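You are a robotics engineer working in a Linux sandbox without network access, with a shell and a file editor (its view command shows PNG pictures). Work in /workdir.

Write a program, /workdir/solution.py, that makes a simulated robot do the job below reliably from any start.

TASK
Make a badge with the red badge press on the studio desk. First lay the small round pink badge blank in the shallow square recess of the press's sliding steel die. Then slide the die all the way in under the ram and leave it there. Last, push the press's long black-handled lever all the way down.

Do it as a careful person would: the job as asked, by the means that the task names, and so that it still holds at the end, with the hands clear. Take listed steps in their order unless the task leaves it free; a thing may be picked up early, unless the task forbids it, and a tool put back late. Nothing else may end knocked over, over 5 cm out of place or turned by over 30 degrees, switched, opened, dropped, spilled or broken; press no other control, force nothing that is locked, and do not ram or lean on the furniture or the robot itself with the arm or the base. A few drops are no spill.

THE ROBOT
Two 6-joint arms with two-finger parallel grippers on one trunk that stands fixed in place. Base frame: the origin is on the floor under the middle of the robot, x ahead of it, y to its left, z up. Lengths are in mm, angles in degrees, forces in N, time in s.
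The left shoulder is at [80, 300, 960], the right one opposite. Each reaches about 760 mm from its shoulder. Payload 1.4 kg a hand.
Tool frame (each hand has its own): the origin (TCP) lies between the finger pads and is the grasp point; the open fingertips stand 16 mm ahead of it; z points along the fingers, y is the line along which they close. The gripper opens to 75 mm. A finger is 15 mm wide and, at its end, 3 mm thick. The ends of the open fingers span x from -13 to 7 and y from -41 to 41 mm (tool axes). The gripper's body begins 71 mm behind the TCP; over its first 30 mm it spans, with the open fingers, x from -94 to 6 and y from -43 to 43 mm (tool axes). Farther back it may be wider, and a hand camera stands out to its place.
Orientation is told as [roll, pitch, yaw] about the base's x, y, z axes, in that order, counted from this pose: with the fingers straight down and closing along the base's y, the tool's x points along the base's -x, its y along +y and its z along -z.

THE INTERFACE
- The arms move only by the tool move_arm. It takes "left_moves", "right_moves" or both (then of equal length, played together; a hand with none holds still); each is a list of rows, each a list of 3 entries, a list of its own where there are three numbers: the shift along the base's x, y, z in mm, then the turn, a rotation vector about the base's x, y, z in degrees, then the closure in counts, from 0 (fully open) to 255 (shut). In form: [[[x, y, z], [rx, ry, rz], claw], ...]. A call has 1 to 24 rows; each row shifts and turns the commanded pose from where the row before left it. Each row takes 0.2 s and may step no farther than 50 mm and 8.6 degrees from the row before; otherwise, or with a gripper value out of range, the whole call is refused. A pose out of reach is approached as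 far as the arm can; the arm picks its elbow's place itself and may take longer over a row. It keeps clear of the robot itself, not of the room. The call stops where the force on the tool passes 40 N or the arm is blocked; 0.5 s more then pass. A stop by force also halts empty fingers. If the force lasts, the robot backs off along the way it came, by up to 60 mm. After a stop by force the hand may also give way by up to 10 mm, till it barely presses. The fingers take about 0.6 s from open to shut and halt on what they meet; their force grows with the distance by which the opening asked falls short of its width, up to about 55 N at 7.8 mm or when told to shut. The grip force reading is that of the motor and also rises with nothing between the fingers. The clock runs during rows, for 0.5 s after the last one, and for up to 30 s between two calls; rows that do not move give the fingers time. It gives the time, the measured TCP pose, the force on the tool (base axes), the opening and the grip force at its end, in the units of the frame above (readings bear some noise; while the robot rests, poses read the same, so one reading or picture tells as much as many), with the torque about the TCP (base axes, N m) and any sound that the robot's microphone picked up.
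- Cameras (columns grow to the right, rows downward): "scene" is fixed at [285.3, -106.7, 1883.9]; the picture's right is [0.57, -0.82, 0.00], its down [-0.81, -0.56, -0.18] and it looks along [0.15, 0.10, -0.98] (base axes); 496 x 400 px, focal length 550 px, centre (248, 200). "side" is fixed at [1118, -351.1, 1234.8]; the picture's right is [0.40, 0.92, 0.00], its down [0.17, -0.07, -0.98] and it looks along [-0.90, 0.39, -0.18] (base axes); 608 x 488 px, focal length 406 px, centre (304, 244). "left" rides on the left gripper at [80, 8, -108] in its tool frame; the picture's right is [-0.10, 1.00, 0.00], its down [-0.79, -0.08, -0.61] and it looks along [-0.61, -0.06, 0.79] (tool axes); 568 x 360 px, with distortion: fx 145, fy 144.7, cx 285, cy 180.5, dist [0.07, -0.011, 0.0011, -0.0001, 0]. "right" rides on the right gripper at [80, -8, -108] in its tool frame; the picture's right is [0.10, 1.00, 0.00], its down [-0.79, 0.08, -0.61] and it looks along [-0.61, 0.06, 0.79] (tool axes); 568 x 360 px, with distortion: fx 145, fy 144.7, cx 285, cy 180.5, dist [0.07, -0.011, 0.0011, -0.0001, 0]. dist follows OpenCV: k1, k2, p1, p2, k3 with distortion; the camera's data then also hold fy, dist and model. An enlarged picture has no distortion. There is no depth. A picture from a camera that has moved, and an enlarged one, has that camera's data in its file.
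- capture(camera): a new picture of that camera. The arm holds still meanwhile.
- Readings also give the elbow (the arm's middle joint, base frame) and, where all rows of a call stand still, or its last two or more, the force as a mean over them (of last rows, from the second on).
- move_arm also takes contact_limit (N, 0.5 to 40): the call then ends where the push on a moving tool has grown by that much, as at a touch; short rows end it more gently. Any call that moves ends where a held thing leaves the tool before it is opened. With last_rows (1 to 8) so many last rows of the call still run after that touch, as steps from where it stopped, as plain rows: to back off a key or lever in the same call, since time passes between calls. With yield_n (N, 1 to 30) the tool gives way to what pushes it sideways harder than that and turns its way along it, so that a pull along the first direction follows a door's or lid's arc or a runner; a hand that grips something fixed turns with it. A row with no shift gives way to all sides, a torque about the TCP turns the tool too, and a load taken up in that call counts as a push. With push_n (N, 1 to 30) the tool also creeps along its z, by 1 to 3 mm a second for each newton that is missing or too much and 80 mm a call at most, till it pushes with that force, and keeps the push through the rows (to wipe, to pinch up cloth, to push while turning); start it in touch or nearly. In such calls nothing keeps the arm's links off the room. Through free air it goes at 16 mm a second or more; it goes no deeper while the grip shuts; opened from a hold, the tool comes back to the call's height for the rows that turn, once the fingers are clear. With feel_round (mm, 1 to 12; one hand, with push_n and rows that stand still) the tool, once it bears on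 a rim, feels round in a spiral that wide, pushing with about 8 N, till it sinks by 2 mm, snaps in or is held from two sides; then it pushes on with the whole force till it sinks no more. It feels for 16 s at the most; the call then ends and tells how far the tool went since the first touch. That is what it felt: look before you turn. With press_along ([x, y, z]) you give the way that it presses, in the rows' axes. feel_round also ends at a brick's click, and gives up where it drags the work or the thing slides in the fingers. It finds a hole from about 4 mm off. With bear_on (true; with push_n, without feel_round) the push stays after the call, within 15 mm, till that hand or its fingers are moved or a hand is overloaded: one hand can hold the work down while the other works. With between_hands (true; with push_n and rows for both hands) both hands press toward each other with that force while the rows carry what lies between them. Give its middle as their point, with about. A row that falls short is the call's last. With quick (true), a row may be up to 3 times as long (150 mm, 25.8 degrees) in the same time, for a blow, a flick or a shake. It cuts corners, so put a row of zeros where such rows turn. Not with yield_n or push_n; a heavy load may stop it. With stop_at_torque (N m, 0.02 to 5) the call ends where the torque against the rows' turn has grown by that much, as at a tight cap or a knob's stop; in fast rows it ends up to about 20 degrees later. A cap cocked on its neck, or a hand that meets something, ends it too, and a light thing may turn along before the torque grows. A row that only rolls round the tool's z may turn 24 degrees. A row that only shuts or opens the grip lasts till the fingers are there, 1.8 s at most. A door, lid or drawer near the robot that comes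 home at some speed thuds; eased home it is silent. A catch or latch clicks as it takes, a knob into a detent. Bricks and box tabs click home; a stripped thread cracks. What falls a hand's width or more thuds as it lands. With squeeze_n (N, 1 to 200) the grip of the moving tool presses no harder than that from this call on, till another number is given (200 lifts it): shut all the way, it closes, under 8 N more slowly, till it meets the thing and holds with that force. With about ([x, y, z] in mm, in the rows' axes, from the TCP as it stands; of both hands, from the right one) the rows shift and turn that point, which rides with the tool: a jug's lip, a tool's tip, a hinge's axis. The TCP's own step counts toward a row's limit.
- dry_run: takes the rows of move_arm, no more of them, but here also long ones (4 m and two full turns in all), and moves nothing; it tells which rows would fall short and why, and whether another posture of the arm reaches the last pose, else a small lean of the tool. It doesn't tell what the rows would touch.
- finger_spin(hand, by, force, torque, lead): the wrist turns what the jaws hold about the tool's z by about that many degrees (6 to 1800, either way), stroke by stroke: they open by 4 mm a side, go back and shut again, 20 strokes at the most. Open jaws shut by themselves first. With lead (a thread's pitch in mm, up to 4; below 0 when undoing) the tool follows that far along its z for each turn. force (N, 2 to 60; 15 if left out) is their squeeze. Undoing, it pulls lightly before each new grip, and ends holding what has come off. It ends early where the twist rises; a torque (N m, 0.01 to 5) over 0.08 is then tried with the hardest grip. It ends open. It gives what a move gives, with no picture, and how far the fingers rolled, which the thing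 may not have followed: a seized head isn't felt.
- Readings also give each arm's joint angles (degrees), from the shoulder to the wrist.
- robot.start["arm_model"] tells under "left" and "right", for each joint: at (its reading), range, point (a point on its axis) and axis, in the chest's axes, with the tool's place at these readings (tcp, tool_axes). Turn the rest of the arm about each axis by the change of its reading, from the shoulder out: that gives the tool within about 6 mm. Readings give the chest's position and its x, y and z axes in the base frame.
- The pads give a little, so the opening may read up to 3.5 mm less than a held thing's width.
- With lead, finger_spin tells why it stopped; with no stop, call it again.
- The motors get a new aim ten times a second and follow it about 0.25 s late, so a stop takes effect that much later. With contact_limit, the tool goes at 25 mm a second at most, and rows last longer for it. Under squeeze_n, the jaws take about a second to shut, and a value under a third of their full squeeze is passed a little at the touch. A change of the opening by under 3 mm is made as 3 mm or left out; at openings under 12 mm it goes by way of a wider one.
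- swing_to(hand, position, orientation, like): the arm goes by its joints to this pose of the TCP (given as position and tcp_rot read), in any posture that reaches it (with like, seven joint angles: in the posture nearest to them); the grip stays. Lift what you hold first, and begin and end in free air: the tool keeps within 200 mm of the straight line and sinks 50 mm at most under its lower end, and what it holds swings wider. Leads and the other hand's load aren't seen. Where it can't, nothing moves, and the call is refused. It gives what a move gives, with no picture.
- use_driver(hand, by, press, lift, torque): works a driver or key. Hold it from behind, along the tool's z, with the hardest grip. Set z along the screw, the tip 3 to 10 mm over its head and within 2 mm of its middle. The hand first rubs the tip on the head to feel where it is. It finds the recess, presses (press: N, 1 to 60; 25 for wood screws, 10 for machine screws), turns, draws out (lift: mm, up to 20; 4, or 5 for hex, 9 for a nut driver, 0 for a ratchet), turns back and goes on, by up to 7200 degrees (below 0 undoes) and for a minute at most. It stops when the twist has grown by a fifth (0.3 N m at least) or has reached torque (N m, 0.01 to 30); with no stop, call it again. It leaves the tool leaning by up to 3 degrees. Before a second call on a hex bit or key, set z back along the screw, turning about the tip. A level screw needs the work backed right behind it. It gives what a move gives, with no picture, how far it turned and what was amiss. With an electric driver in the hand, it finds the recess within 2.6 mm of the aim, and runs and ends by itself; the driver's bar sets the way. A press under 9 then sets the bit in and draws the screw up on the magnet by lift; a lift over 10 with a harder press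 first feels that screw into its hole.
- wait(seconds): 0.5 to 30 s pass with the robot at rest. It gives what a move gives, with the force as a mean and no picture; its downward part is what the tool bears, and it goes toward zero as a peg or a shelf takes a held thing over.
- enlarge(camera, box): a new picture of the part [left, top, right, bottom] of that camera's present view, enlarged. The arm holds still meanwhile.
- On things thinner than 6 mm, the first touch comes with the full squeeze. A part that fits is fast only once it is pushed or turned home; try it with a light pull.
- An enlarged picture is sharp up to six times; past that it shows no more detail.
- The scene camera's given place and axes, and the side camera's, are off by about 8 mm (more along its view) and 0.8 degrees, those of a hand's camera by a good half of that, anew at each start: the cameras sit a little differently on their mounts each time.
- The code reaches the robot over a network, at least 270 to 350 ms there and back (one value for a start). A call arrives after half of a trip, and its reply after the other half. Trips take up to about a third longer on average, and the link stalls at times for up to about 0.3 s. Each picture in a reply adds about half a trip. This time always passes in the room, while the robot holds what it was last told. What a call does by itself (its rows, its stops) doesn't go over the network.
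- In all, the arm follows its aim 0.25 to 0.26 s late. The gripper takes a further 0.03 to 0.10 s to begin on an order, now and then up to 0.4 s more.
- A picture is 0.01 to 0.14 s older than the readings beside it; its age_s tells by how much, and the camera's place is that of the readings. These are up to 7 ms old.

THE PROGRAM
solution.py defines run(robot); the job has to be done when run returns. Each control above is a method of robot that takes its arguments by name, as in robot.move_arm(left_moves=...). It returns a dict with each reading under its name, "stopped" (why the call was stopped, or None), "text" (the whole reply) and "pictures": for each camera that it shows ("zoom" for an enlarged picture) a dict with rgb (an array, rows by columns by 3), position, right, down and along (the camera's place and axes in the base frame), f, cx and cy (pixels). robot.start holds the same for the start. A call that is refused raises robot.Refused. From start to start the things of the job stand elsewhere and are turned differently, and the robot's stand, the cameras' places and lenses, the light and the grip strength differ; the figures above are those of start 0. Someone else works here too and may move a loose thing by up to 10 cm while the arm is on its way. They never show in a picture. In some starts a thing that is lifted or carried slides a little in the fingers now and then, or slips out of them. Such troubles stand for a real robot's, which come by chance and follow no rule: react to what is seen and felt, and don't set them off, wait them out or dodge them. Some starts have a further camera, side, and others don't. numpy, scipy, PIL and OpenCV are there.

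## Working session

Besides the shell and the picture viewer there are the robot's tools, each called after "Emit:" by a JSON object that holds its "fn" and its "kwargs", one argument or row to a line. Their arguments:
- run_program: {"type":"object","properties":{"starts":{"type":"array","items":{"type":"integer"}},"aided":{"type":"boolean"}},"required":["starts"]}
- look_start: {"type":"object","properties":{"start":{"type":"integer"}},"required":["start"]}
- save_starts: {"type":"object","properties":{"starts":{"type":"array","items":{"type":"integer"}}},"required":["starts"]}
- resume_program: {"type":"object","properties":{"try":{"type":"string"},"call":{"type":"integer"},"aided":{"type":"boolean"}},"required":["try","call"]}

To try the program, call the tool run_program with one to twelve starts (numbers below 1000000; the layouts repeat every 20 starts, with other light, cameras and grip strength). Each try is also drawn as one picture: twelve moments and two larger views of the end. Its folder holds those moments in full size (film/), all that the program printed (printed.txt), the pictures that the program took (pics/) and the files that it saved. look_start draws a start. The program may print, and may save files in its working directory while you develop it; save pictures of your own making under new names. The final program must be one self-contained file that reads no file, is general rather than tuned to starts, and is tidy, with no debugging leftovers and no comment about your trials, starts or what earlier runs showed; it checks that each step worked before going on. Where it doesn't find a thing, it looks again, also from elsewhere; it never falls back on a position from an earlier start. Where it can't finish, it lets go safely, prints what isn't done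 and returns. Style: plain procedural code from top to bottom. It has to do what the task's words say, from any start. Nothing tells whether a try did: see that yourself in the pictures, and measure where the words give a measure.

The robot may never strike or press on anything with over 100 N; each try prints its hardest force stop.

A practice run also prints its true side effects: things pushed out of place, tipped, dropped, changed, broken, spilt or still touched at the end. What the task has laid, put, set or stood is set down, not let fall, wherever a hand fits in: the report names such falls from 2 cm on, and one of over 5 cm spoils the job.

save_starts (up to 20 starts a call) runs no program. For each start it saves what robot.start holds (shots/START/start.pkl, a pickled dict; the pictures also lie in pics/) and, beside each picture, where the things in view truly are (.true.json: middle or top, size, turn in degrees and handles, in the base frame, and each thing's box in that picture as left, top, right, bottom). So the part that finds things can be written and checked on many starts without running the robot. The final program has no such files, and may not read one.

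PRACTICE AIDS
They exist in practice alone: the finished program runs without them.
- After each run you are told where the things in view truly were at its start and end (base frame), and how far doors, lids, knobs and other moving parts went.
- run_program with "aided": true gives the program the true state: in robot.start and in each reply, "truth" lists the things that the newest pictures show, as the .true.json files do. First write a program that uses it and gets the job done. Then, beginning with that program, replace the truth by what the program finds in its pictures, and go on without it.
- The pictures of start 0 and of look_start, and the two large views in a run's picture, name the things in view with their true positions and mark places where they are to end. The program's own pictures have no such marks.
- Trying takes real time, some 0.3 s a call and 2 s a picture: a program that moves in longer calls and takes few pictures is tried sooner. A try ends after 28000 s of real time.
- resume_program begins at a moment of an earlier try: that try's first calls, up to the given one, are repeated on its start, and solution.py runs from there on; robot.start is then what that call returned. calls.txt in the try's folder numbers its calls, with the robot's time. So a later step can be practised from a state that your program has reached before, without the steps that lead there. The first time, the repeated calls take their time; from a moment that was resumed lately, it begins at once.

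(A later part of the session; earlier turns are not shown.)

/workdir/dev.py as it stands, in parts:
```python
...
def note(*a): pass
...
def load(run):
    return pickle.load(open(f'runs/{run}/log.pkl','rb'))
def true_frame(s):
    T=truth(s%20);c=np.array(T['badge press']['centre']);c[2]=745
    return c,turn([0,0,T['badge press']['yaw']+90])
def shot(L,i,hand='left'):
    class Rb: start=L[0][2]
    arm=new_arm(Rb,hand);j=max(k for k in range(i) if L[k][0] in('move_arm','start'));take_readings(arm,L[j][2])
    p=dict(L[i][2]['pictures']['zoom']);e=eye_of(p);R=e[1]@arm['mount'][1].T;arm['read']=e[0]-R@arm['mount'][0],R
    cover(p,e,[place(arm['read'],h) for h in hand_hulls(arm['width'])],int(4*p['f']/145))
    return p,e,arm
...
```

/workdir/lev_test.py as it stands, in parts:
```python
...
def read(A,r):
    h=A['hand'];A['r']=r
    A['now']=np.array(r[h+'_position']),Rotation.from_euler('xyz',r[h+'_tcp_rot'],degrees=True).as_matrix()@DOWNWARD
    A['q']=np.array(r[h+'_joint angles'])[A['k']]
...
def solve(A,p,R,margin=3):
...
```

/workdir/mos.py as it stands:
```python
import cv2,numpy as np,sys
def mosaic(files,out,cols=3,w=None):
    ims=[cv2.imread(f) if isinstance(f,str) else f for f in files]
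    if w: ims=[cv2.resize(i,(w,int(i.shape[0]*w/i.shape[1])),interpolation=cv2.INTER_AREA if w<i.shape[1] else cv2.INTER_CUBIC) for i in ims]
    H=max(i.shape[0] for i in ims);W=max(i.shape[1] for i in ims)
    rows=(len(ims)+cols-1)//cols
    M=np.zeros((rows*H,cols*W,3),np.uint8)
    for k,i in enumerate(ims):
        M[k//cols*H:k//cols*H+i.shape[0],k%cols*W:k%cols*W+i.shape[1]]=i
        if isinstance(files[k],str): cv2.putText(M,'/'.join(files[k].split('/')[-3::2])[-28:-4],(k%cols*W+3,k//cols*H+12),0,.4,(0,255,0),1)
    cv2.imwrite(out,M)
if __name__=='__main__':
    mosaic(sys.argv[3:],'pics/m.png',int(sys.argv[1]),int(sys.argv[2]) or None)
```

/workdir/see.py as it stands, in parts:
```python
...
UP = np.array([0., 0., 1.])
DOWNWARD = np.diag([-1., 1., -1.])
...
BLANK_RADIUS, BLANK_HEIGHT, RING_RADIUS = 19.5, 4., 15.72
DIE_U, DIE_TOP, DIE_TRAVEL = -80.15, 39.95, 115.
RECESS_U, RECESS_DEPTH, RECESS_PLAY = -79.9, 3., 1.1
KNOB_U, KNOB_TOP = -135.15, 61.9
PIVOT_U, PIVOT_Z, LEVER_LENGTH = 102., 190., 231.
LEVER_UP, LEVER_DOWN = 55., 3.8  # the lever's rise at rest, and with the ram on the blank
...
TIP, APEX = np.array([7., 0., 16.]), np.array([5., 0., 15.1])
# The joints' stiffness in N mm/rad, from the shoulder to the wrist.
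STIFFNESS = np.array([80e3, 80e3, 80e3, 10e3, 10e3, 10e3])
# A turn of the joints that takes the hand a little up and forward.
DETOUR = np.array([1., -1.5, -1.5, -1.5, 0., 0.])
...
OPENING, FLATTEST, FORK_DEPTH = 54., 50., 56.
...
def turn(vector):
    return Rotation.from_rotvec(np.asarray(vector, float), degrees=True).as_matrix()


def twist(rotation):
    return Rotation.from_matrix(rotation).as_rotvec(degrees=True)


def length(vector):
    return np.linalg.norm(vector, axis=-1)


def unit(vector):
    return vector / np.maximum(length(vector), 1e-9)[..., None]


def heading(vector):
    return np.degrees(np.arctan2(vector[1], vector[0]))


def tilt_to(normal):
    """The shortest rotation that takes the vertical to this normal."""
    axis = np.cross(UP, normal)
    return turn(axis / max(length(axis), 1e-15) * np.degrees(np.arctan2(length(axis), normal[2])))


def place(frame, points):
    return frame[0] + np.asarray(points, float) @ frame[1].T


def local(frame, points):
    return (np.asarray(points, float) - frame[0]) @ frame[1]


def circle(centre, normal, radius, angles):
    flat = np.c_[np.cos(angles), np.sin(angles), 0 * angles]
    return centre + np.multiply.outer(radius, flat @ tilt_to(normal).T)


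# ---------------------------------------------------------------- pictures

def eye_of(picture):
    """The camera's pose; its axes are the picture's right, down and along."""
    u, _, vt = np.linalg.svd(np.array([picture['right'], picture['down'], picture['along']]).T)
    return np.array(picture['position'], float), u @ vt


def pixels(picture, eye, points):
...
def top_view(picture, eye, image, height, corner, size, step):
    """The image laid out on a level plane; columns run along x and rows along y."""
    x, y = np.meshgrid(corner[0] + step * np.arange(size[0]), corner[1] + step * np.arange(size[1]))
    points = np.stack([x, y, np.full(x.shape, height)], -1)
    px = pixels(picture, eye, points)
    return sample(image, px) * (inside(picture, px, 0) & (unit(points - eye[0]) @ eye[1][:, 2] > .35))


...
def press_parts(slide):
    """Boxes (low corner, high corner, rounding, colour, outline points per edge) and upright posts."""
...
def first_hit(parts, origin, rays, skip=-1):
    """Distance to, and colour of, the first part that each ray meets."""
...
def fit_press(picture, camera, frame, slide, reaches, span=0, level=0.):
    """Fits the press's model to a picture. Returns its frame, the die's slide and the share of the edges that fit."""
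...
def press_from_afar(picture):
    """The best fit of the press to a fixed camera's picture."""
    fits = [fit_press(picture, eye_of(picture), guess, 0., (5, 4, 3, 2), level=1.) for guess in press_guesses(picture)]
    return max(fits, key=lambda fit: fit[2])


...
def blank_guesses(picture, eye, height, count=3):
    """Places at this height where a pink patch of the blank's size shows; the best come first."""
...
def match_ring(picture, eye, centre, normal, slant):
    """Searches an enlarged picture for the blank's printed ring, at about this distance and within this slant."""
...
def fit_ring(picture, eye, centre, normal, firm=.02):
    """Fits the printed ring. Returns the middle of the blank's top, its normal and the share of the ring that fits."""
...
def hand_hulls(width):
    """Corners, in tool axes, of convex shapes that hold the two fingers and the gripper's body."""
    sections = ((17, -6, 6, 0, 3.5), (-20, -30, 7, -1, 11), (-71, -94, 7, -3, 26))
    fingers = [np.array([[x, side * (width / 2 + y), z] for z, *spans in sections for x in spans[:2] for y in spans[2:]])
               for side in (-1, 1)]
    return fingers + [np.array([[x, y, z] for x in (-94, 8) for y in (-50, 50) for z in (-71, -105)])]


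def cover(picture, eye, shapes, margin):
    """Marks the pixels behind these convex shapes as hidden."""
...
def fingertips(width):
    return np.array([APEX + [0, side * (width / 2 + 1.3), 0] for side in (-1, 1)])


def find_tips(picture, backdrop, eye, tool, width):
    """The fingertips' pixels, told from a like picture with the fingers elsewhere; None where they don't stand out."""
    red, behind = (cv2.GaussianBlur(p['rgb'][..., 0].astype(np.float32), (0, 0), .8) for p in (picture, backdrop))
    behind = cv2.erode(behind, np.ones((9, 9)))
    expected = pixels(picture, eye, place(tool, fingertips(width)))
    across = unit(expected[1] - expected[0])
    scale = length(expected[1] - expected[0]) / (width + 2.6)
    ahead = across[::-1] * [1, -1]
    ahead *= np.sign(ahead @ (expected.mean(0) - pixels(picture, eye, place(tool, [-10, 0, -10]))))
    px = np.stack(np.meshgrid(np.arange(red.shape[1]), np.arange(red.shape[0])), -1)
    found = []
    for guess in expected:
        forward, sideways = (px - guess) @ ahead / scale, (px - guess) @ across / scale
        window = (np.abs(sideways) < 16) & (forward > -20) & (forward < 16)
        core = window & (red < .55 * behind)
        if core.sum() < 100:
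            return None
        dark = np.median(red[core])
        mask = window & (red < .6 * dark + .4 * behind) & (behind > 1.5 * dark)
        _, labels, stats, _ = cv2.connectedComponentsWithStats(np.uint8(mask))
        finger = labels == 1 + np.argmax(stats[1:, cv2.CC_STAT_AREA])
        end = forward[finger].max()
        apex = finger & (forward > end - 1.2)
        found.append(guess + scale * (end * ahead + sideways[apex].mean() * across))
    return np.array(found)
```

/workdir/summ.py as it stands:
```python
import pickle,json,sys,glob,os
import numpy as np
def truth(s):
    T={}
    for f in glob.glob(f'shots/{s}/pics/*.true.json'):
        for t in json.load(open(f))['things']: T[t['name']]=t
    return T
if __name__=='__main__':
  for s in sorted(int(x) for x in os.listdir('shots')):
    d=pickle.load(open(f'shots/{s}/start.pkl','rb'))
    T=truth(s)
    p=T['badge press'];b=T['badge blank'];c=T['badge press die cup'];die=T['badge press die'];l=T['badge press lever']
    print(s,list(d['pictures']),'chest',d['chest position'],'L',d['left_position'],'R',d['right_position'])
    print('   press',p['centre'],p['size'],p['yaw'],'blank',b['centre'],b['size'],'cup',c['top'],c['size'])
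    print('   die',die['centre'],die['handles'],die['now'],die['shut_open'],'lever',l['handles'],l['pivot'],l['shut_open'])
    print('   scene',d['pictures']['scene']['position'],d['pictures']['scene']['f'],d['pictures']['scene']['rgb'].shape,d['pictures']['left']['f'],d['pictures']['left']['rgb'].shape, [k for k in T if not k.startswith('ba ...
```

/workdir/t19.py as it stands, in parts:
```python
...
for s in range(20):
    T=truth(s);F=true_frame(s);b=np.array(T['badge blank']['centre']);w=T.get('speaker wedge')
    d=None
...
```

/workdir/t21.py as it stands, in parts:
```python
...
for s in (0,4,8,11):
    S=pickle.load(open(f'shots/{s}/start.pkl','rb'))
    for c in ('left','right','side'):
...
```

View /workdir/pics/m.png

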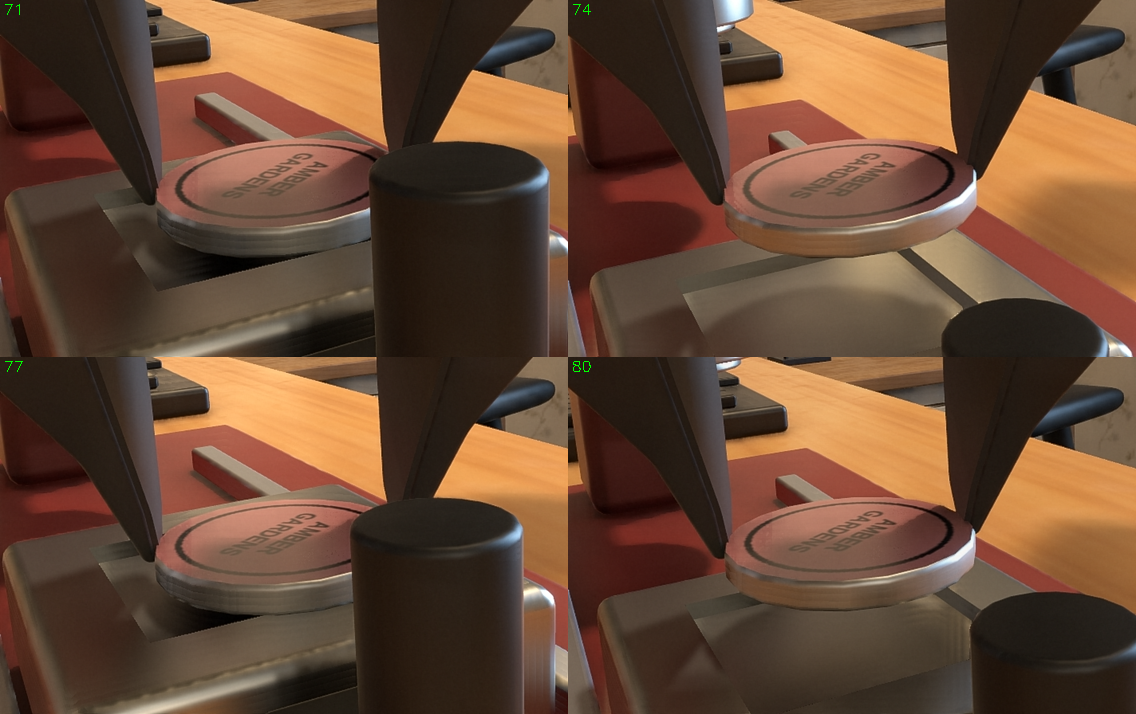

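```bash
cd /workdir && cp act.py act_v2.py && cp see.py see_v2.py && python3 - <<'E'
s=open('see.py').read()
s=s.replace('''# The joints' stiffness in N mm/rad, from the shoulder to the wrist.
STIFFNESS = np.array([80e3, 80e3, 80e3, 10e3, 10e3, 10e3])
''','''# The joints' stiffness in N mm/rad, from the shoulder to the wrist, and the most that a push may bend one of them.
STIFFNESS, MOST_GIVE = np.array([80e3, 80e3, 80e3, 10e3, 10e3, 10e3]), 9.5
# The elbow's angle when the arm is stretched.
STRETCHED = 14.
''')
s=s.replace('''        apex = finger & (forward > end - 1.2)
        found.append(guess + scale * (end * ahead + sideways[apex].mean() * across))
''','''        middle = sideways[finger & (forward > end - 1.2)].mean()
        if behind[np.hypot(forward - end, sideways - middle) < 4].min() < 1.7 * dark:
            return None
        found.append(guess + scale * (end * ahead + middle * across))
''')
s+='''

# ---------------------------------------------------------------- seeing what stands round the press

def clutter_in(picture, frame, shapes):
    """Points (u, v) on the outlines of the dark, bulky things on the desk, leaving out these convex shapes."""
    camera = eye_of(picture)
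    handle = place(frame, [[u, v, z] for u in (-50, -10) for v in (-60, 60) for z in (360, 400)])
    cover(picture, camera, shapes + [handle], 6)
    eye, step, corner = (local(frame, camera[0]), frame[1].T @ camera[1]), 3., np.array([-450., -450.])
    red, hidden = (top_view(picture, eye, image, 0., corner, (300, 300), step)
                   for image in (picture['rgb'][..., 0].astype(np.float32) + 1, picture['hidden']))
    dark = np.uint8((red > 0) & (red < .3 * np.percentile(red[red > 0], 80)) & (hidden < .5))
    dark = cv2.morphologyEx(dark, cv2.MORPH_OPEN, np.ones((3, 3)))
    outlines = [line[::2, 0] for line in cv2.findContours(dark, cv2.RETR_EXTERNAL, cv2.CHAIN_APPROX_NONE)[0]
                if cv2.contourArea(line) * step ** 2 > 2500]
    return corner + step * np.vstack(outlines + [np.zeros((0, 2))])
'''
open('see.py','w').write(s)
E
cat > act.py <<'E'


# ---------------------------------------------------------------- the arm

def new_arm(robot, hand):
    """What is known of one arm. Its skew is the rotation from the tool's true orientation to the one that is read."""
    model = robot.start['arm_model'][hand]
    joints = [number for number, axis in enumerate(model['axis']) if any(axis)]
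    chest = np.array(robot.start['chest position']), np.array(robot.start['chest axes']).T
    u, _, vt = np.linalg.svd(chest[1] @ np.array(model['tool_axes']).T)
    arm = {'hand': hand, 'side': 1 if hand == 'left' else -1, 'joints': joints,
           'angles': np.array(model['at'])[joints], 'limits': np.array(model['range'])[joints],
           'points': place(chest, np.array(model['point'])[joints]),
           'axes': unit(np.array(model['axis'])[joints] @ chest[1].T), 'home': (place(chest, model['tcp']), u @ vt),
           'claw': 0, 'skew': np.eye(3), 'lens': robot.start['pictures'][hand], 'lens shift': None, 'failed yaws': []}
    take_readings(arm, robot.start)
    arm['aim'] = arm['read']
    eye = eye_of(arm['lens'])
    arm['mount'] = local(arm['read'], eye[0]), arm['read'][1].T @ eye[1]
    return arm


def take_readings(arm, reply):
    hand = arm['hand']
    rotation = Rotation.from_euler('xyz', reply[hand + '_tcp_rot'], degrees=True).as_matrix() @ DOWNWARD
    arm['read'] = np.array(reply[hand + '_position'], float), rotation
    arm['posture'] = np.array(reply[hand + '_joint angles'], float)[arm['joints']]
    arm['width'] = reply[hand + '_gripper_width']


def tool_of(arm):
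    return arm['read'][0], arm['skew'].T @ arm['read'][1]


def chain(arm, angles):
    """The tool's pose and the joints' points and axes at these joint angles."""
    link, points, axes = (np.zeros(3), np.eye(3)), [], []
    spins = Rotation.from_rotvec(arm['axes'] * (angles - arm['angles'])[:, None], degrees=True).as_matrix()
    for point, axis, spin in zip(arm['points'], arm['axes'], spins):
        points.append(place(link, point))
        axes.append(link[1] @ axis)
        link = place(link, point - spin @ point), link[1] @ spin
    return (place(link, arm['home'][0]), link[1] @ arm['home'][1]), np.array(points), np.array(axes)


def arm_hulls(arm):
    """Corners of convex shapes that hold the arm's links, its hand and the hand's camera."""
    ball = 75 * np.vstack([np.eye(3), -np.eye(3)])
    points = np.vstack([chain(arm, arm['posture'])[1], place(arm['read'], arm['mount'][0])])
    hand = np.vstack([points[-2] + ball, place(arm['read'], np.vstack(hand_hulls(arm['width'])))])
    return [np.vstack([a + ball, b + ball]) for a, b in zip(points, points[1:])] + [hand]


def bearing_to(arm, point):
    return heading(point - arm['points'][0])


def joint_angles(arm, pose, margin):
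    """The joint angles for a pose, this far within their limits; None where it is out of reach."""
    angles = arm['angles'].copy()
    angles[0] += arm['axes'][0][2] * (bearing_to(arm, pose[0]) - bearing_to(arm, arm['home'][0]))
    low, high = arm['limits'][:, 0] + margin, arm['limits'][:, 1] - margin
    low[2] = STRETCHED + 4 * margin
    for _ in range(30):
        tool, points, axes = chain(arm, angles)
        error = np.r_[pose[0] - tool[0], 200 * np.radians(twist(arm['skew'] @ pose[1] @ tool[1].T))]
        if length(error) < .2:
            return angles
        jacobian = np.c_[np.cross(axes, tool[0] - points), 200 * axes].T
        step = np.degrees(np.linalg.solve(jacobian.T @ jacobian + 25 * np.eye(6), jacobian.T @ error))
        angles = np.clip(angles + step * min(1, 25 / np.abs(step).max()), low, high)
    return None


def leaning(yaw, pitch, roll=0.):
    """The tool's orientation with the fingers leaning from straight down by pitch, toward the heading yaw."""
    return turn([0, 0, yaw]) @ turn([0, -pitch, 0]) @ DOWNWARD @ turn([0, 0, roll])


def with_tip_at(point, rotation):
    return point - rotation @ TIP, rotation


def shifted(pose, shift):
    return pose[0] + shift, pose[1]


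def least_pitch(arm, pose_at, lowest, highest=90.):
    """The smallest pitch at which pose_at(pitch) is in easy reach, or failing that, in reach; else None."""
    for margin in (8., 6., 4.):
        for pitch in np.arange(lowest, highest + .1, 2.):
            if joint_angles(arm, pose_at(pitch), margin) is not None:
                return pitch
    return None


def within_reach(arm, aim):
    """The command, drawn toward the shoulder where it would stretch the arm."""
    inward = unit((arm['points'][0] - aim[0]) * [1, 1, 0])
    for pull in np.arange(0., 40., 2.):
        if joint_angles(arm, (aim[0] + pull * inward, arm['skew'].T @ aim[1]), 3.) is not None:
            return shifted(aim, pull * inward)
    return aim


def command(robot, arm, aims, width=None, stride=40., **options):
    """Takes the commanded pose through these poses, as they are read. Returns whether the arm went on to the end."""
    if width is not None:
        arm['claw'] = int(np.clip(round((75 - width) * 3.4), 0, 255))
    rows = []
    for aim in aims:
        aim = within_reach(arm, aim)
        shift, spin = aim[0] - arm['aim'][0], twist(aim[1] @ arm['aim'][1].T)
        count = int(max(length(shift) / stride, length(spin) / 7)) + 1
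        rows += [[(shift / count).tolist(), (spin / count).tolist(), arm['claw']]] * count
        arm['aim'] = aim
    for first in range(0, len(rows), 24):
        reply = robot.move_arm(**{arm['hand'] + '_moves': rows[first:first + 24]}, **options)
        take_readings(arm, reply)
        if reply['stopped']:
            arm['aim'] = arm['read']
            return False
    return True


def aim_for(arm, pose, gain=1.):
    """The command for a true pose, allowing for how the tool trails its command now."""
    spin = turn(gain * twist(arm['skew'] @ pose[1] @ arm['read'][1].T))
    return arm['aim'][0] + gain * (pose[0] - arm['read'][0]), spin @ arm['aim'][1]


def move(robot, arm, poses, width=None, stride=40., within=None):
    """Goes through true poses; with within, it corrects the last one until it is that near."""
    went = command(robot, arm, [aim_for(arm, pose) for pose in poses], width, stride)
    for _ in range(3):
        if went and within and length(arm['read'][0] - poses[-1][0]) > within:
            went = command(robot, arm, [aim_for(arm, poses[-1])], stride=stride)
    return went


def set_fingers(robot, arm, width, **options):
    return command(robot, arm, [arm['aim']], width, **options)


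def land(robot, arm, aim):
    """Comes down on a commanded pose from the same side in every joint, so that their friction acts alike each time."""
    here, off = chain(arm, arm['posture'])[0], chain(arm, arm['posture'] + DETOUR)[0]
    shift, spin = off[0] - here[0], twist(off[1] @ here[1].T)
    way = [(aim[0] + share * shift, turn(share * spin) @ aim[1]) for share in (1, 1, 2 / 3, 1 / 3, 0, 0, 0)]
    return command(robot, arm, [shifted(arm['aim'], 10 * UP)] + way, stride=25.)


def travel(robot, arm, press, pose, width):
    """Goes to a pose in free air, above the die and its knob and round the front of the press's head."""
    frame, rotation = press['frame'], tool_of(arm)[1]
    here, there = local(frame, tool_of(arm)[0]), local(frame, pose[0])
    start, end = np.maximum(here, [-np.inf, -np.inf, 95]), np.maximum(there, [-np.inf, -np.inf, 95])
    way = [(start, rotation), (end, pose[1])]
    if any(u > -90 and abs(v) < 110 for u, v, _ in np.linspace(start, end, 20)):
        front = [-100, np.inf, np.inf]
        way[1:1] = [(np.minimum(start, front), rotation), (np.minimum(end, front), pose[1])]
    went = move(robot, arm, [(place(frame, spot), turned) for spot, turned in way], width, within=8.)
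    if went and there[2] < 95:
        went = move(robot, arm, [pose], stride=20., within=10.)
    note('travel', there, 'miss', tool_of(arm)[0] - pose[0], 'elbow', arm['posture'][2])
    return went


def pressing_aim(arm, angles, point, force):
    """The command under which the soft joints keep these angles while the hand puts that force on a point."""
    _, points, axes = chain(arm, angles)
    give = np.degrees(np.cross(axes, point - points) @ force / STIFFNESS)
    return chain(arm, angles + give * MOST_GIVE / max(np.abs(give).max(), MOST_GIVE))[0]


def push_home(robot, arm, stations, slack, most):
    """Pushes a handle through stations (tool pose, point of contact, direction) until it stands at its stop.

    The force grows, up to most, where the hand falls behind. Returns whether the hand came to a stand within slack
    of the last station and stayed there under a harder push."""
    arm['aim'], force, stalls = arm['read'], 2., 0
    for pose, point, way in stations:
        angles = joint_angles(arm, pose, 0.)
        went = command(robot, arm, [pressing_aim(arm, angles, point, force * way)], stride=20.)
        behind = (pose[0] - arm['read'][0]) @ way
        note('station', 'force', force, 'behind', behind, 'off', arm['read'][0] - pose[0])
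        if not went or behind < -3 * slack:
            return False
        force = np.clip(force + np.clip(.12 * behind, -2, 3), 0, most - 6)
    while stalls < 3 and force < most and behind > -1.5 * slack:
        force, before = force + 2, behind
        if not command(robot, arm, [pressing_aim(arm, angles, point, force * way)] * 3, stride=10.):
            return abs(before) < slack / 2
        behind = (pose[0] - arm['read'][0]) @ way
        stalls = stalls + 1 if before - behind < 2 and behind < slack else 0
        note('stop', 'force', force, 'behind', behind, 'off', arm['read'][0] - pose[0])
    return stalls == 3


# ---------------------------------------------------------------- looking

def enlarged(robot, camera, lens, eye, point, radius):
    """An enlarged picture of what lies within radius of a point."""
    size = np.array(lens['rgb'].shape[1::-1])
    centre = pixels(lens, eye, point)
    extent = length(pixels(lens, eye, point + radius * eye[1].T[:2]) - centre).max()
    half = size * np.clip(extent / size[1], 1 / 12, 1 / 2)
    centre = np.clip(centre, half, size - half)
    box = [int(round(edge)) for edge in np.r_[centre - half, centre + half]]
    return dict(robot.enlarge(camera=camera, box=box)['pictures']['zoom'])


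def hand_eye(arm):
    """The true pose of the hand's camera."""
    tool = tool_of(arm)
    shift = 0 if arm['lens shift'] is None else arm['lens shift']
    return place(tool, arm['mount'][0] + shift), tool[1] @ arm['mount'][1]


def hand_picture(robot, arm, point, radius):
    """An enlarged picture from the hand's camera, with the fingers marked as hidden, and the camera's pose."""
    picture = enlarged(robot, arm['hand'], arm['lens'], hand_eye(arm), point, radius)
    position, axes = eye_of(picture)
    rotation = axes @ arm['mount'][1].T
    arm['read'] = position - rotation @ arm['mount'][0], rotation
    margin = int((5 if arm['lens shift'] is None else 1) * picture['f'] / 145)
    cover(picture, hand_eye(arm), [place(tool_of(arm), hull) for hull in hand_hulls(arm['width'])], margin)
    return picture, hand_eye(arm)


def straighten(arm, rotation, point):
    """Books a rotation that the hand's camera wrongly sees as the arm's skew, and corrects a point seen with it."""
    arm['skew'] = arm['skew'] @ rotation
    return arm['read'][0] + rotation.T @ (point - arm['read'][0])


def find_press(robot, arms):
    """Finds the press and what stands round it with the fixed cameras, drawing the hands back if they are in the way."""
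    for attempt in range(3):
        pictures = [dict(robot.capture(camera=camera)['pictures'][camera])
                    for camera in ('scene', 'side')[:attempt + 1] if camera in robot.start['pictures']]
        for picture in pictures:
            frame, slide, share = press_from_afar(picture)
            note('afar', frame[0], share)
            if share > .7 - .08 * attempt:
                frame = frame[0], turn([0, 0, heading(frame[1][:, 0])])
                clutter = clutter_in(pictures[0], frame, [hull for arm in arms for hull in arm_hulls(arm)])
                return {'frame': frame, 'frame from afar': frame, 'slide': slide, 'clutter': clutter, 'surveyed': False}
        for arm in arms:
            move(robot, arm, [shifted(tool_of(arm), [-50, 50 * arm['side'], 20])])
    raise RuntimeError('the press was not found')


def look_at_press(robot, arm, press, rough=False, blank=None):
    """Measures the press, and with it the arm's skew, with the hand's camera. Returns whether the model fitted."""
    frame = press['frame']
    target = place(frame, [(-70 if rough else -95) + press['slide'] * .4, 0, 30])
    picture, eye = hand_picture(robot, arm, target, 125 if rough else 82)
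    if blank is not None:
        cover(picture, eye, [circle(blank, UP, 23., np.arange(12) * np.pi / 6)], 6)
    for span in (0, 10 if rough else 6) if press['surveyed'] else (10,):
        seen, slide, share = fit_press(picture, eye, frame, press['slide'], (24, 16, 12, 8, 5, 5, 3, 2), span)
        note('press', 'span', span, 'share', share, 'slide', slide, 'shift', local(frame, place(seen, [-80, 0, 40])) - [-80, 0, 40], 'turn', twist(seen[1] @ frame[1].T))
        if share > (.62 if span else .7) and length(twist(seen[1] @ frame[1].T)) < 14:
            press['frame'] = straighten(arm, seen[1] @ frame[1].T, seen[0]), frame[1]
            press['slide'], press['surveyed'] = slide, True
            return True
    return False


def survey(robot, arm, press):
    """Looks at the press from above its front end, and from elsewhere if need be. Returns whether it was measured."""
    for spot in ([-115, 10, 115], [-150, 40, 130], [-130, -20, 150]):
        point, yaw = place(press['frame'], np.multiply(spot, [1, arm['side'], 1])), die_yaw(arm, press)
        pitch = least_pitch(arm, lambda pitch: with_tip_at(point, leaning(yaw, pitch)), 34.)
        if pitch is not None:
            travel(robot, arm, press, with_tip_at(point, leaning(yaw, pitch)), 70)
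            if look_at_press(robot, arm, press, rough=True):
                return True
    return False


def measure_lens_shift(robot, arm):
    """How far the hand's camera sits off its given place, from the fingertips at two openings; None if unclear."""
    shots = []
    for width in (24, 70):
        command(robot, arm, [arm['aim']] * 2, width)
        picture, eye = hand_picture(robot, arm, place(tool_of(arm), APEX), 42)
        shots.append((picture, eye, tool_of(arm), arm['width']))
    found = [find_tips(shot[0], other[0], *shot[1:]) for shot, other in zip(shots, shots[::-1])]
    note('tips', found[0] is not None, found[1] is not None)
    if any(tips is None for tips in found):
        return None

    def misses(x):
        return np.ravel([pixels(picture, (eye[0] + tool[1] @ x[:3], eye[1] @ turn([0, 0, x[3]])),
                                place(tool, fingertips(width))) - tips
                         for (picture, eye, tool, width), tips in zip(shots, found)])

    fit = least_squares(misses, np.zeros(4))
    note('lens', fit.x, 'res', fit.fun)
    return fit.x[:3] if np.abs(fit.fun).max() < 2.5 and length(fit.x[:3]) < 25 else None


def calibrate_lens(robot, arm, press):
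    """Holds the fingertips over bare desk beside the press, one place after another, until they can be measured."""
    spots = np.array([[-240, 130, 28], [-175, 140, 28], [-100, 150, 28], [-220, 180, 22], [-140, -130, 28]])
    points = place(press['frame'], spots * [1, arm['side'], 1])
    for point in sorted(points, key=lambda point: abs(length(point - arm['points'][0]) - 480)):
        yaw = bearing_to(arm, point)
        pitch = least_pitch(arm, lambda pitch: with_tip_at(point, leaning(yaw, pitch)), 20., FLATTEST)
        if pitch is not None and travel(robot, arm, press, with_tip_at(point, leaning(yaw, pitch)), 70):
            arm['lens shift'] = measure_lens_shift(robot, arm)
            if arm['lens shift'] is not None:
                press['frame'] = shifted(press['frame'], leaning(die_yaw(arm, press), 34.) @ arm['lens shift'])
                return
    raise RuntimeError('the fingertips cannot be made out')


def ring_in(picture, eye, centre, normal, slant):
    """The middle of the blank's top and its normal, if the picture shows it near this place."""
    fit = fit_ring(picture, eye, centre, normal)
    if fit[2] < .9:
        fit = max(fit, fit_ring(picture, eye, *match_ring(picture, eye, centre, normal, slant)), key=lambda fit: fit[2])
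    note('ring', fit[0], np.degrees(fit[1][:2]), 'share', fit[2])
    return fit[:2] if fit[2] > .6 else None


def look_at_blank(robot, arm, centre, normal=UP, slack=12., slant=8.):
    return ring_in(*hand_picture(robot, arm, centre, BLANK_RADIUS + slack), centre, normal, slant)


def blank_from_afar(robot, arm, press):
    """Roughly where the blank lies in the press's frame; None if no camera sees it."""
    for camera in (arm['hand'], 'scene', 'side') if press['surveyed'] else ('scene', 'side'):
        if camera not in robot.start['pictures']:
            continue
        whole = robot.capture(camera=camera)['pictures'][camera]
        frame = press['frame' if camera == arm['hand'] else 'frame from afar']
        eye = hand_eye(arm) if camera == arm['hand'] else eye_of(whole)
        for guess in blank_guesses(whole, eye, frame[0][2] + BLANK_HEIGHT):
            picture = enlarged(robot, camera, whole, eye, guess, 45)
            centre, _, share = fit_ring(picture, eye, *match_ring(picture, eye, guess, UP, 8.), firm=.2)
            note('blank afar', camera, centre, share)
            if share > .6:
                origin = local(frame, eye[0]) - BLANK_HEIGHT * UP
                ray = unit(centre - eye[0]) @ frame[1]
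                return origin + ray * first_hit(press_parts(press['slide']), origin, ray[None])[0][0] + BLANK_HEIGHT * UP
    return None


# ---------------------------------------------------------------- the blank

def die_yaw(arm, press):
    """The hand's heading at the die, from which its camera looks past the knob."""
    return heading(press['frame'][1][:, 0]) - 21 * arm['side']


def die_pitch(arm, press):
    """The least lean of the fingers with which they reach the die; the blank has to be taken with as much."""
    spot = place(press['frame'], [DIE_U + press['slide'], 0, DIE_TOP])
    pitch = least_pitch(arm, lambda pitch: with_tip_at(spot, leaning(die_yaw(arm, press), pitch)), 28., FLATTEST - 4)
    return FLATTEST - 2 if pitch is None else pitch


def off_recess(press, centre):
    """How far the middle of the blank's top is from where it belongs, in the press's axes."""
    return local(press['frame'], centre) - [RECESS_U + press['slide'], 0, DIE_TOP - RECESS_DEPTH + BLANK_HEIGHT]


def on_die(press, centre):
    return np.abs(off_recess(press, centre)[:2]).max() < 30


def seated(press, centre, normal):
    """Whether the blank lies flat in the recess; one that hangs on the rim leans by over four degrees."""
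    offset, tilt = off_recess(press, centre), np.degrees(length(normal[:2]))
    note('seat', offset, 'tilt', tilt)
    return np.abs(offset[:2]).max() < RECESS_PLAY + 2 and offset[2] < 3 and tilt < 2.2


def room_at_press(press, tool):
    """How far the open fingers and the hand's camera stay from the press."""
    boxes, posts = press_parts(press['slide'])
    spans = [box[:2] for box in boxes] + [((u - r, -r, low), (u + r, r, high)) for u, r, low, high, _ in posts]
    fingers = [[x, side * (OPENING / 2 + y), z] for side in (-1, 1)
               for x, y, z in ((7, 4, 8), (-8, 4, 16), (7, 7, -5), (-25, 7, -5), (7, 15, -40), (7, 25, -75), (-94, 25, -75))]
    spots = local(press['frame'], place(tool, fingers + [[100, y, z] for y in (-25, 25) for z in (-90, -125)]))
    return min(np.maximum(low - spots, spots - high).max(1).min() for low, high in spans)


def room_at_clutter(press, tool):
    """How far the hand, seen from above, stays from the things round the press."""
    hand = local(press['frame'], place(tool, np.vstack(hand_hulls(OPENING) + [[100, 0, -110]])))[:, :2]
    hull = cv2.convexHull(np.float32(hand))
    near = press['clutter'][length(press['clutter'] - hand.mean(0)) < 160]
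    return min((-cv2.pointPolygonTest(hull, tuple(point), True) for point in near), default=100.)


def grasp_turn(arm, press, centre, normal=UP):
    """Heading and pitch at which the arm reaches the blank with ease and the hand is clear of what stands near."""
    lowest, straight = die_pitch(arm, press), bearing_to(arm, centre)
    choices = []
    for yaw in [die_yaw(arm, press)] if on_die(press, centre) else straight + np.arange(-50, 51, 10):
        for pitch in np.arange(lowest, FLATTEST + .1, 2.):
            tool = with_tip_at(centre - BLANK_HEIGHT * normal, tilt_to(normal) @ leaning(yaw, pitch))
            merit = (3 * min(room_at_press(press, tool), 4) + min(room_at_clutter(press, tool), 20)
                     - abs(yaw - straight) / 10 - pitch / 4 - 2 * max(pitch + 4 - FLATTEST, 0)
                     - 12 * sum(abs(yaw - failed) < 15 for failed in arm['failed yaws']))
            choices += [(merit + 2 * margin, yaw, pitch, margin, tool) for margin in (8., 6., 4.)]
    for _, yaw, pitch, margin, tool in sorted(choices, key=lambda choice: -choice[0]):
        if joint_angles(arm, tool, margin) is not None:
            note('turn', yaw - straight, 'pitch', pitch, 'margin', margin, 'room', room_at_press(press, tool), room_at_clutter(press, tool))
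            return yaw, pitch
    raise RuntimeError('the blank lies out of reach')


def look_from_above(robot, arm, press, spot):
    """Takes the hand over a place in the press's frame and looks for the blank there."""
    near = abs(spot[0]) < 175 and abs(spot[1]) < 110
    yaw, pitch = grasp_turn(arm, press, place(press['frame'], spot))
    point = place(press['frame'], [spot[0], spot[1], 82 if near else 45]) - 15 * turn([0, 0, yaw])[:, 0]
    travel(robot, arm, press, with_tip_at(point, leaning(yaw, pitch)), OPENING)
    if near:
        look_at_press(robot, arm, press, rough=True)
    return look_at_blank(robot, arm, place(press['frame'], spot), slack=35., slant=24. if near else 8.)


def find_blank(robot, arm, press):
    """The blank's middle and normal as seen from close by; the arm steps aside if it hides the blank."""
    for aside in (None, None, (270, 340), None, (300, 150), (270, 340)):
        if aside is not None:
            point = np.array([aside[0], aside[1] * arm['side'], press['frame'][0][2] + 155])
            travel(robot, arm, press, (point, leaning(bearing_to(arm, point), 20.)), 70)
            press.update(find_press(robot, [arm]))
        spot = blank_from_afar(robot, arm, press)
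        if press['surveyed'] or survey(robot, arm, press):
            if arm['lens shift'] is None:
                calibrate_lens(robot, arm, press)
            seen = None if spot is None else look_from_above(robot, arm, press, spot)
            if seen is not None:
                return seen
    raise RuntimeError('the blank was not found')


def held_blank(robot, arm, grip):
    """The blank's middle and normal in tool axes, if it is still between the fingers."""
    if arm['width'] < 30:
        return None
    picture, eye = hand_picture(robot, arm, place(tool_of(arm), grip[0]), BLANK_RADIUS + 8)
    tool = tool_of(arm)
    seen = ring_in(picture, eye, place(tool, grip[0]), tool[1] @ grip[1], 16.)
    if seen is None or length(local(tool, seen[0]) - TIP) > 15:
        return None
    note('held', local(tool, seen[0]) - TIP, np.degrees(seen[1][:2]), arm['width'])
    return local(tool, seen[0]), tool[1].T @ seen[1]


def straddle(robot, arm, press, centre, normal):
    """Brings the open fingertips down on both sides of the blank, level with its underside.

    Returns where the blank then is in tool axes; None if it has gone or the hand does not get there."""
    askew = length(normal[:2]) > .12
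    upright = normal if askew else UP
    yaw, pitch = grasp_turn(arm, press, centre, upright)
    axes, rotation = tilt_to(upright) @ turn([0, 0, yaw]), tilt_to(upright) @ leaning(yaw, pitch)
    reach = axes @ [2.5 / np.tan(np.radians(2 * pitch)), 0, BLANK_HEIGHT]
    move(robot, arm, [with_tip_at(centre - reach + 24 * upright, rotation)], OPENING, 15., within=8.)
    aim = aim_for(arm, with_tip_at(centre - reach + 7 * upright, rotation))
    for attempt in range(9):
        if not land(robot, arm, aim):
            break
        seen = look_at_blank(robot, arm, centre, normal)
        if seen is None or length(seen[0] - centre) > 20:
            return None
        centre, normal = seen
        if attempt == 0:
            trail = arm['aim'][0] - arm['read'][0]
            if not askew and not on_die(press, centre) and length(normal[:2]) < .06:
                centre, normal = straighten(arm, tilt_to(normal), centre), UP
        error = (place(tool_of(arm), TIP) - (centre - reach)) @ axes
        slope = np.degrees(tool_of(arm)[1][:, 1] @ upright)
        note('grasp error', error, 'slope', slope, 'trail', arm['aim'][0] - arm['read'][0] - trail, 'elbow', arm['posture'][2])
        if max(abs(error[0]) / 1.6, abs(error[1]) / 3.5, error[2] / .95, abs(slope) / 1.3) < 1 + attempt / 7:
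            return local(tool_of(arm), centre), tool_of(arm)[1].T @ upright
        goal = with_tip_at(centre - reach + 6 * (abs(error[1]) > 7 and attempt < 3) * upright, rotation)
        aim = aim_for(arm, goal)
        aim = goal[0] + trail + np.clip(aim[0] - goal[0] - trail, -4, 4), aim[1]
    arm['failed yaws'].append(yaw)
    return None


def pick_up(robot, arm, press, centre, normal):
    """Takes the blank by its rim and lifts it a little. Returns where it is in tool axes, or None."""
    grip = straddle(robot, arm, press, centre, normal)
    if grip is None:
        return None
    set_fingers(robot, arm, 0, squeeze_n=15)
    note('closed', arm['width'])
    if arm['width'] > 30:
        move(robot, arm, [shifted(tool_of(arm), 16 * UP)], stride=8., within=7.)
    return held_blank(robot, arm, (grip[0] * [1, 0, 1], grip[1]))


def let_go(robot, arm, press):
    """Lowers whatever the fingers hold onto what lies below, opens them and lifts the hand."""
    if arm['claw'] == 255 and arm['width'] > 30:
        tip = local(press['frame'], place(tool_of(arm), TIP))
        above = tip + circle(50 * UP, UP, np.array([0., 22.]), np.arange(8) * np.pi / 4).reshape(-1, 3)
        drop = min(first_hit(press_parts(press['slide']), spot, -UP[None])[0][0] for spot in above) - 50
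        move(robot, arm, [shifted(tool_of(arm), -max(drop - 1, 0) * UP)], stride=8., within=3.)
    set_fingers(robot, arm, OPENING, squeeze_n=200)
    move(robot, arm, [shifted(tool_of(arm), 35 * UP)], stride=15.)


def carry_to_die(robot, arm, press, rotation):
    """Carries the blank low over the desk and in from the side of the press. Returns whether nothing stopped it."""
    frame, tool = press['frame'], tool_of(arm)
    u, v, _ = local(frame, place(tool, TIP))
    side = 1 if v > 0 else -1
    if abs(u) < 150 and abs(v) < 85:
        way = [[u, v, 56]]
    else:
        way = [[-125, 115 * side, 26], [-110, 88 * side, 42], [-100, 70 * side, 56]]
        if u < 0 and abs(v) < 85:
            way.insert(0, [min(u, -190), 90 * side, 24])
    over_die = with_tip_at(place(frame, [DIE_U + press['slide'] - 5, 0, 57]), rotation)
    return (move(robot, arm, [with_tip_at(place(frame, spot), tool[1]) for spot in way], stride=20., within=5.)
            and move(robot, arm, [over_die], stride=15.))


def set_in_recess(robot, arm, press, grip):
    """Lands the blank until it hangs just over the recess, and lets go. Returns whether it got that far."""
    rotation = leaning(die_yaw(arm, press), np.degrees(np.arccos(-tool_of(arm)[1][2, 2])))
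    going = carry_to_die(robot, arm, press, rotation)
    for attempt in range(24):
        grip = held_blank(robot, arm, grip) if going else None
        if grip is None or not look_at_press(robot, arm, press, blank=place(tool_of(arm), grip[0])):
            return False
        tool = tool_of(arm)
        error = off_recess(press, place(tool, grip[0]))[:2]
        gap = local(press['frame'], place(tool, TIP))[2] - DIE_TOP
        note('place error', error, 'gap', gap, 'slope', np.degrees(tool[1][2, 1]), 'elbow', arm['posture'][2])
        if np.abs(error).max() < .55 + .02 * attempt and gap < 4:
            set_fingers(robot, arm, OPENING)
            return True
        spot = place(press['frame'], [RECESS_U + press['slide'], 0, DIE_TOP + (2.3 if attempt else 4.)])
        goal = spot - rotation @ grip[0] * [1, 1, 0] - rotation @ TIP * UP, rotation
        going = land(robot, arm, aim_for(arm, goal, 1. if attempt < 2 or length(error) > 2.5 else .6))
    return False


def lay_blank(robot, arm, press):
    """Finds the blank and lays it in the recess, again and again until it is seen to lie there."""
    seen = find_blank(robot, arm, press)
    for _ in range(10):
        if seated(press, *seen):
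            return
        grip, seen = pick_up(robot, arm, press, *seen), None
        laid = grip is not None and set_in_recess(robot, arm, press, grip)
        let_go(robot, arm, press)
        if laid and look_at_press(robot, arm, press):
            seen = look_at_blank(robot, arm, place(press['frame'], [RECESS_U + press['slide'], 0, DIE_TOP + 1]))
        seen = seen or find_blank(robot, arm, press)
    if not seated(press, *seen):
        raise RuntimeError('the blank does not come to lie in the recess')


# ---------------------------------------------------------------- the die and the lever

def knob_pose(arm, press, slide):
    """The tool's pose on the die's knob; the farther in, the flatter the hand, to stay clear of the press's head."""
    frame = press['frame']

    def pose_at(pitch):
        return with_tip_at(place(frame, [KNOB_U + slide + 3, 0, KNOB_TOP - 14]), leaning(heading(frame[1][:, 0]), pitch))

    pitch = least_pitch(arm, pose_at, 30 + .14 * slide, 64.)
    if pitch is None:
        raise RuntimeError('the knob is out of reach')
    return pose_at(pitch)


def slide_die(robot, arm, press):
    """Takes the die by its knob, pushes it against its stop and looks whether it stands there."""
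    along = press['frame'][1][:, 0]
    for _ in range(3):
        poses = [knob_pose(arm, press, slide) for slide in np.linspace(press['slide'], DIE_TRAVEL, 7)]
        travel(robot, arm, press, shifted(poses[0], 32 * UP), 50)
        move(robot, arm, poses[:1], stride=10., within=3.)
        set_fingers(robot, arm, 0, squeeze_n=15)
        note('knob', arm['width'], local(press['frame'], place(tool_of(arm), TIP)))
        if 9 < arm['width'] < 22:
            start = place(tool_of(arm), TIP)
            push_home(robot, arm, [(pose, pose[0], along) for pose in poses[1:]], 10., 14.)
            press['slide'] = min(press['slide'] + (place(tool_of(arm), TIP) - start) @ along, DIE_TRAVEL)
            command(robot, arm, [pressing_aim(arm, arm['posture'], arm['read'][0], 2 * along)], stride=10.)
        set_fingers(robot, arm, 50, squeeze_n=200)
        move(robot, arm, [shifted(tool_of(arm), 40 * UP - 40 * along)], stride=15.)
        if not survey(robot, arm, press):
            raise RuntimeError('the die cannot be seen')
        if press['slide'] > DIE_TRAVEL - 1.5:
            return
    raise RuntimeError('the die does not go all the way in')


def lever_station(arm, press, rise, depth):
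    """The tool's pose with the lever's handle this deep between the fingers, the handle's place and its way down."""
    frame = press['frame']
    cosine, sine = np.cos(np.radians(rise)), np.sin(np.radians(rise))
    handle = place(frame, [PIVOT_U - LEVER_LENGTH * cosine, -28 * arm['side'], PIVOT_Z + LEVER_LENGTH * sine])

    def pose_at(pitch):
        rotation = leaning(heading(frame[1][:, 0]), pitch, 90 * arm['side'])
        return handle + depth * rotation[:, 2], rotation

    pitch = least_pitch(arm, pose_at, 16 + .55 * rise)
    if pitch is None:
        raise RuntimeError('the lever is out of reach')
    return pose_at(pitch), handle, frame[1] @ [-sine, 0, -cosine]


def before_lever(arm, press):
    """The tool's pose with the open fingers a little short of the lever's handle."""
    fork = lever_station(arm, press, LEVER_UP, FORK_DEPTH - 10)[0]
    return shifted(fork, -fork[1][:, 2] * (FORK_DEPTH + 50))


def push_lever(robot, arm, press):
    """Forks the lever's handle, pushes it down to its stop, eases it up again and draws the hand out."""
    axes = press['frame'][1]
    below = shifted(before_lever(arm, press), axes @ [-70, 0, -70])
    move(robot, arm, [shifted(tool_of(arm), axes @ [-40, 0, 80]), below], 72)
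    for _ in range(3):
        move(robot, arm, [before_lever(arm, press)], within=5.)
        note('handle was', lever_station(arm, press, LEVER_UP, 0)[1])
        look_at_press(robot, arm, press, rough=True)
        note('handle now', lever_station(arm, press, LEVER_UP, 0)[1])
        stations = [lever_station(arm, press, rise, FORK_DEPTH) for rise in np.linspace(LEVER_UP, LEVER_DOWN, 10)[1:]]
        fork, before = lever_station(arm, press, LEVER_UP, FORK_DEPTH - 10)[0], before_lever(arm, press)
        move(robot, arm, [before, fork], stride=15., within=6.)
        set_fingers(robot, arm, 0, squeeze_n=6)
        note('fork', local(press['frame'], arm['read'][0]), arm['width'])
        down, back = False, [fork]
        if 20 < arm['width'] < 42:
            set_fingers(robot, arm, arm['width'] + 4, squeeze_n=200)
            down = push_home(robot, arm, stations, 12., 34.)
            note('down', down)
            back = [pose for pose, *_ in stations[::-1] if pose[0][2] > arm['read'][0][2]] + back
        command(robot, arm, [(pose[0], arm['skew'] @ pose[1]) for pose in back], 72, 12., squeeze_n=200)
        note('back', arm['read'][0] - fork[0])
        move(robot, arm, [before, below], stride=20.)
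        if down:
            return
    raise RuntimeError('the lever does not go all the way down')


# ---------------------------------------------------------------- the job

def choose_arm(robot, arms, press):
    """Takes the arm that faces the press squarely, and draws the other one back if it is in the way."""
    middle, along = press['frame'][0], press['frame'][1][:, 0]
    arm, other = sorted(arms, key=lambda arm: -unit((middle - arm['points'][0]) * [1, 1, 0]) @ along)
    if length(other['read'][0] - middle) < 480:
        move(robot, other, [shifted(tool_of(other), [-110, 170 * other['side'], 25])])
    return arm


def run(robot):
    steps = [(lay_blank, 'laying the blank in the recess'), (slide_die, 'sliding the die in'),
             (push_lever, 'pushing the lever down')]
    arms, arm = [new_arm(robot, hand) for hand in ('left', 'right')], None
    try:
        press = find_press(robot, arms)
        arm = choose_arm(robot, arms, press)
        while steps:
            steps[0][0](robot, arm, press)
            del steps[0]
        print('Done: the blank lies in the recess, the die is in and the lever has been all the way down.')
    except (RuntimeError, robot.Refused) as trouble:
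        print('Not done: ' + ', '.join(name for _, name in steps) + f' ({trouble}).')
        if arm is not None:
            let_go(robot, arm, press)
E
cat > t22.py <<'E'
from dev import *
ims=[]
for s in (0,1,2,4,7,8,11,15):
    S=pickle.load(open(f'shots/{s}/start.pkl','rb'))
    class Rb: start=S
    arms=[new_arm(Rb,h) for h in('left','right')]
    p=dict(S['pictures']['scene']);frame,sl,sh=press_from_afar(p);frame=frame[0],turn([0,0,heading(frame[1][:,0])])
    c=clutter_in(p,frame,[h for a in arms for h in arm_hulls(a)])
    im=p['rgb'][...,::-1].copy();im[p['hidden']>.5]=im[p['hidden']>.5]//2+np.uint8([100,0,0])
    for q in pixels(p,eye_of(p),place(frame,np.c_[c,0*c[:,0]])): cv2.circle(im,tuple(np.rint(q).astype(int)),1,(0,255,0),-1)
    cv2.putText(im,str(s),(3,14),0,.5,(0,255,0),1);ims.append(im)
    press={'frame':true_frame(s),'slide':0.,'clutter':c};arm=arms[0]
    t=time.time();b=np.array(truth(s)['badge blank']['centre'])+[0,0,2]
    out=[np.subtract(grasp_turn(arm,press,b),[bearing_to(arm,b),0])]
    if s==7: b=np.array([655,35,749.]);out.append(np.subtract(grasp_turn(arm,press,b),[bearing_to(arm,b),0]))
    print(s,len(c),die_pitch(arm,press),out,round(time.time()-t,2),[round(np.degrees(np.arccos(-knob_pose(arm,press,x)[1][2,2]))) for x in(0,115)],[round(np.degrees(np.arccos(-lever_station(arm,press,x,56)[0][1][2,2]))) for x in(55,30,4)])
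mosaic(ims,'pics/m.png',4)
E
python3 t22.py
```

```text
0 777 30.0 [array([ 0., 30.])] 0.04 [30, 46] [70, 36, 18]
1 474 28.0 [array([ 0., 28.])] 0.03 [30, 46] [54, 32, 18]
2 710 28.0 [array([ 0., 28.])] 0.03 [30, 46] [46, 32, 18]
4 288 42.0 [array([ 0., 42.])] 0.08 [30, 56] [84, 50, 30]
7 537 28.0 [array([ 0., 32.]), array([10., 44.])] 0.14 [30, 46] [72, 39, 18]
8 671 40.0 [array([ 0., 40.])] 0.08 [30, 54] [88, 53, 32]
11 554 46.0 [array([ 0., 46.])] 0.11 [30, 58] [88, 50, 30]
15 474 44.0 [array([ 0., 44.])] 0.09 [30, 58] [88, 50, 30]
```

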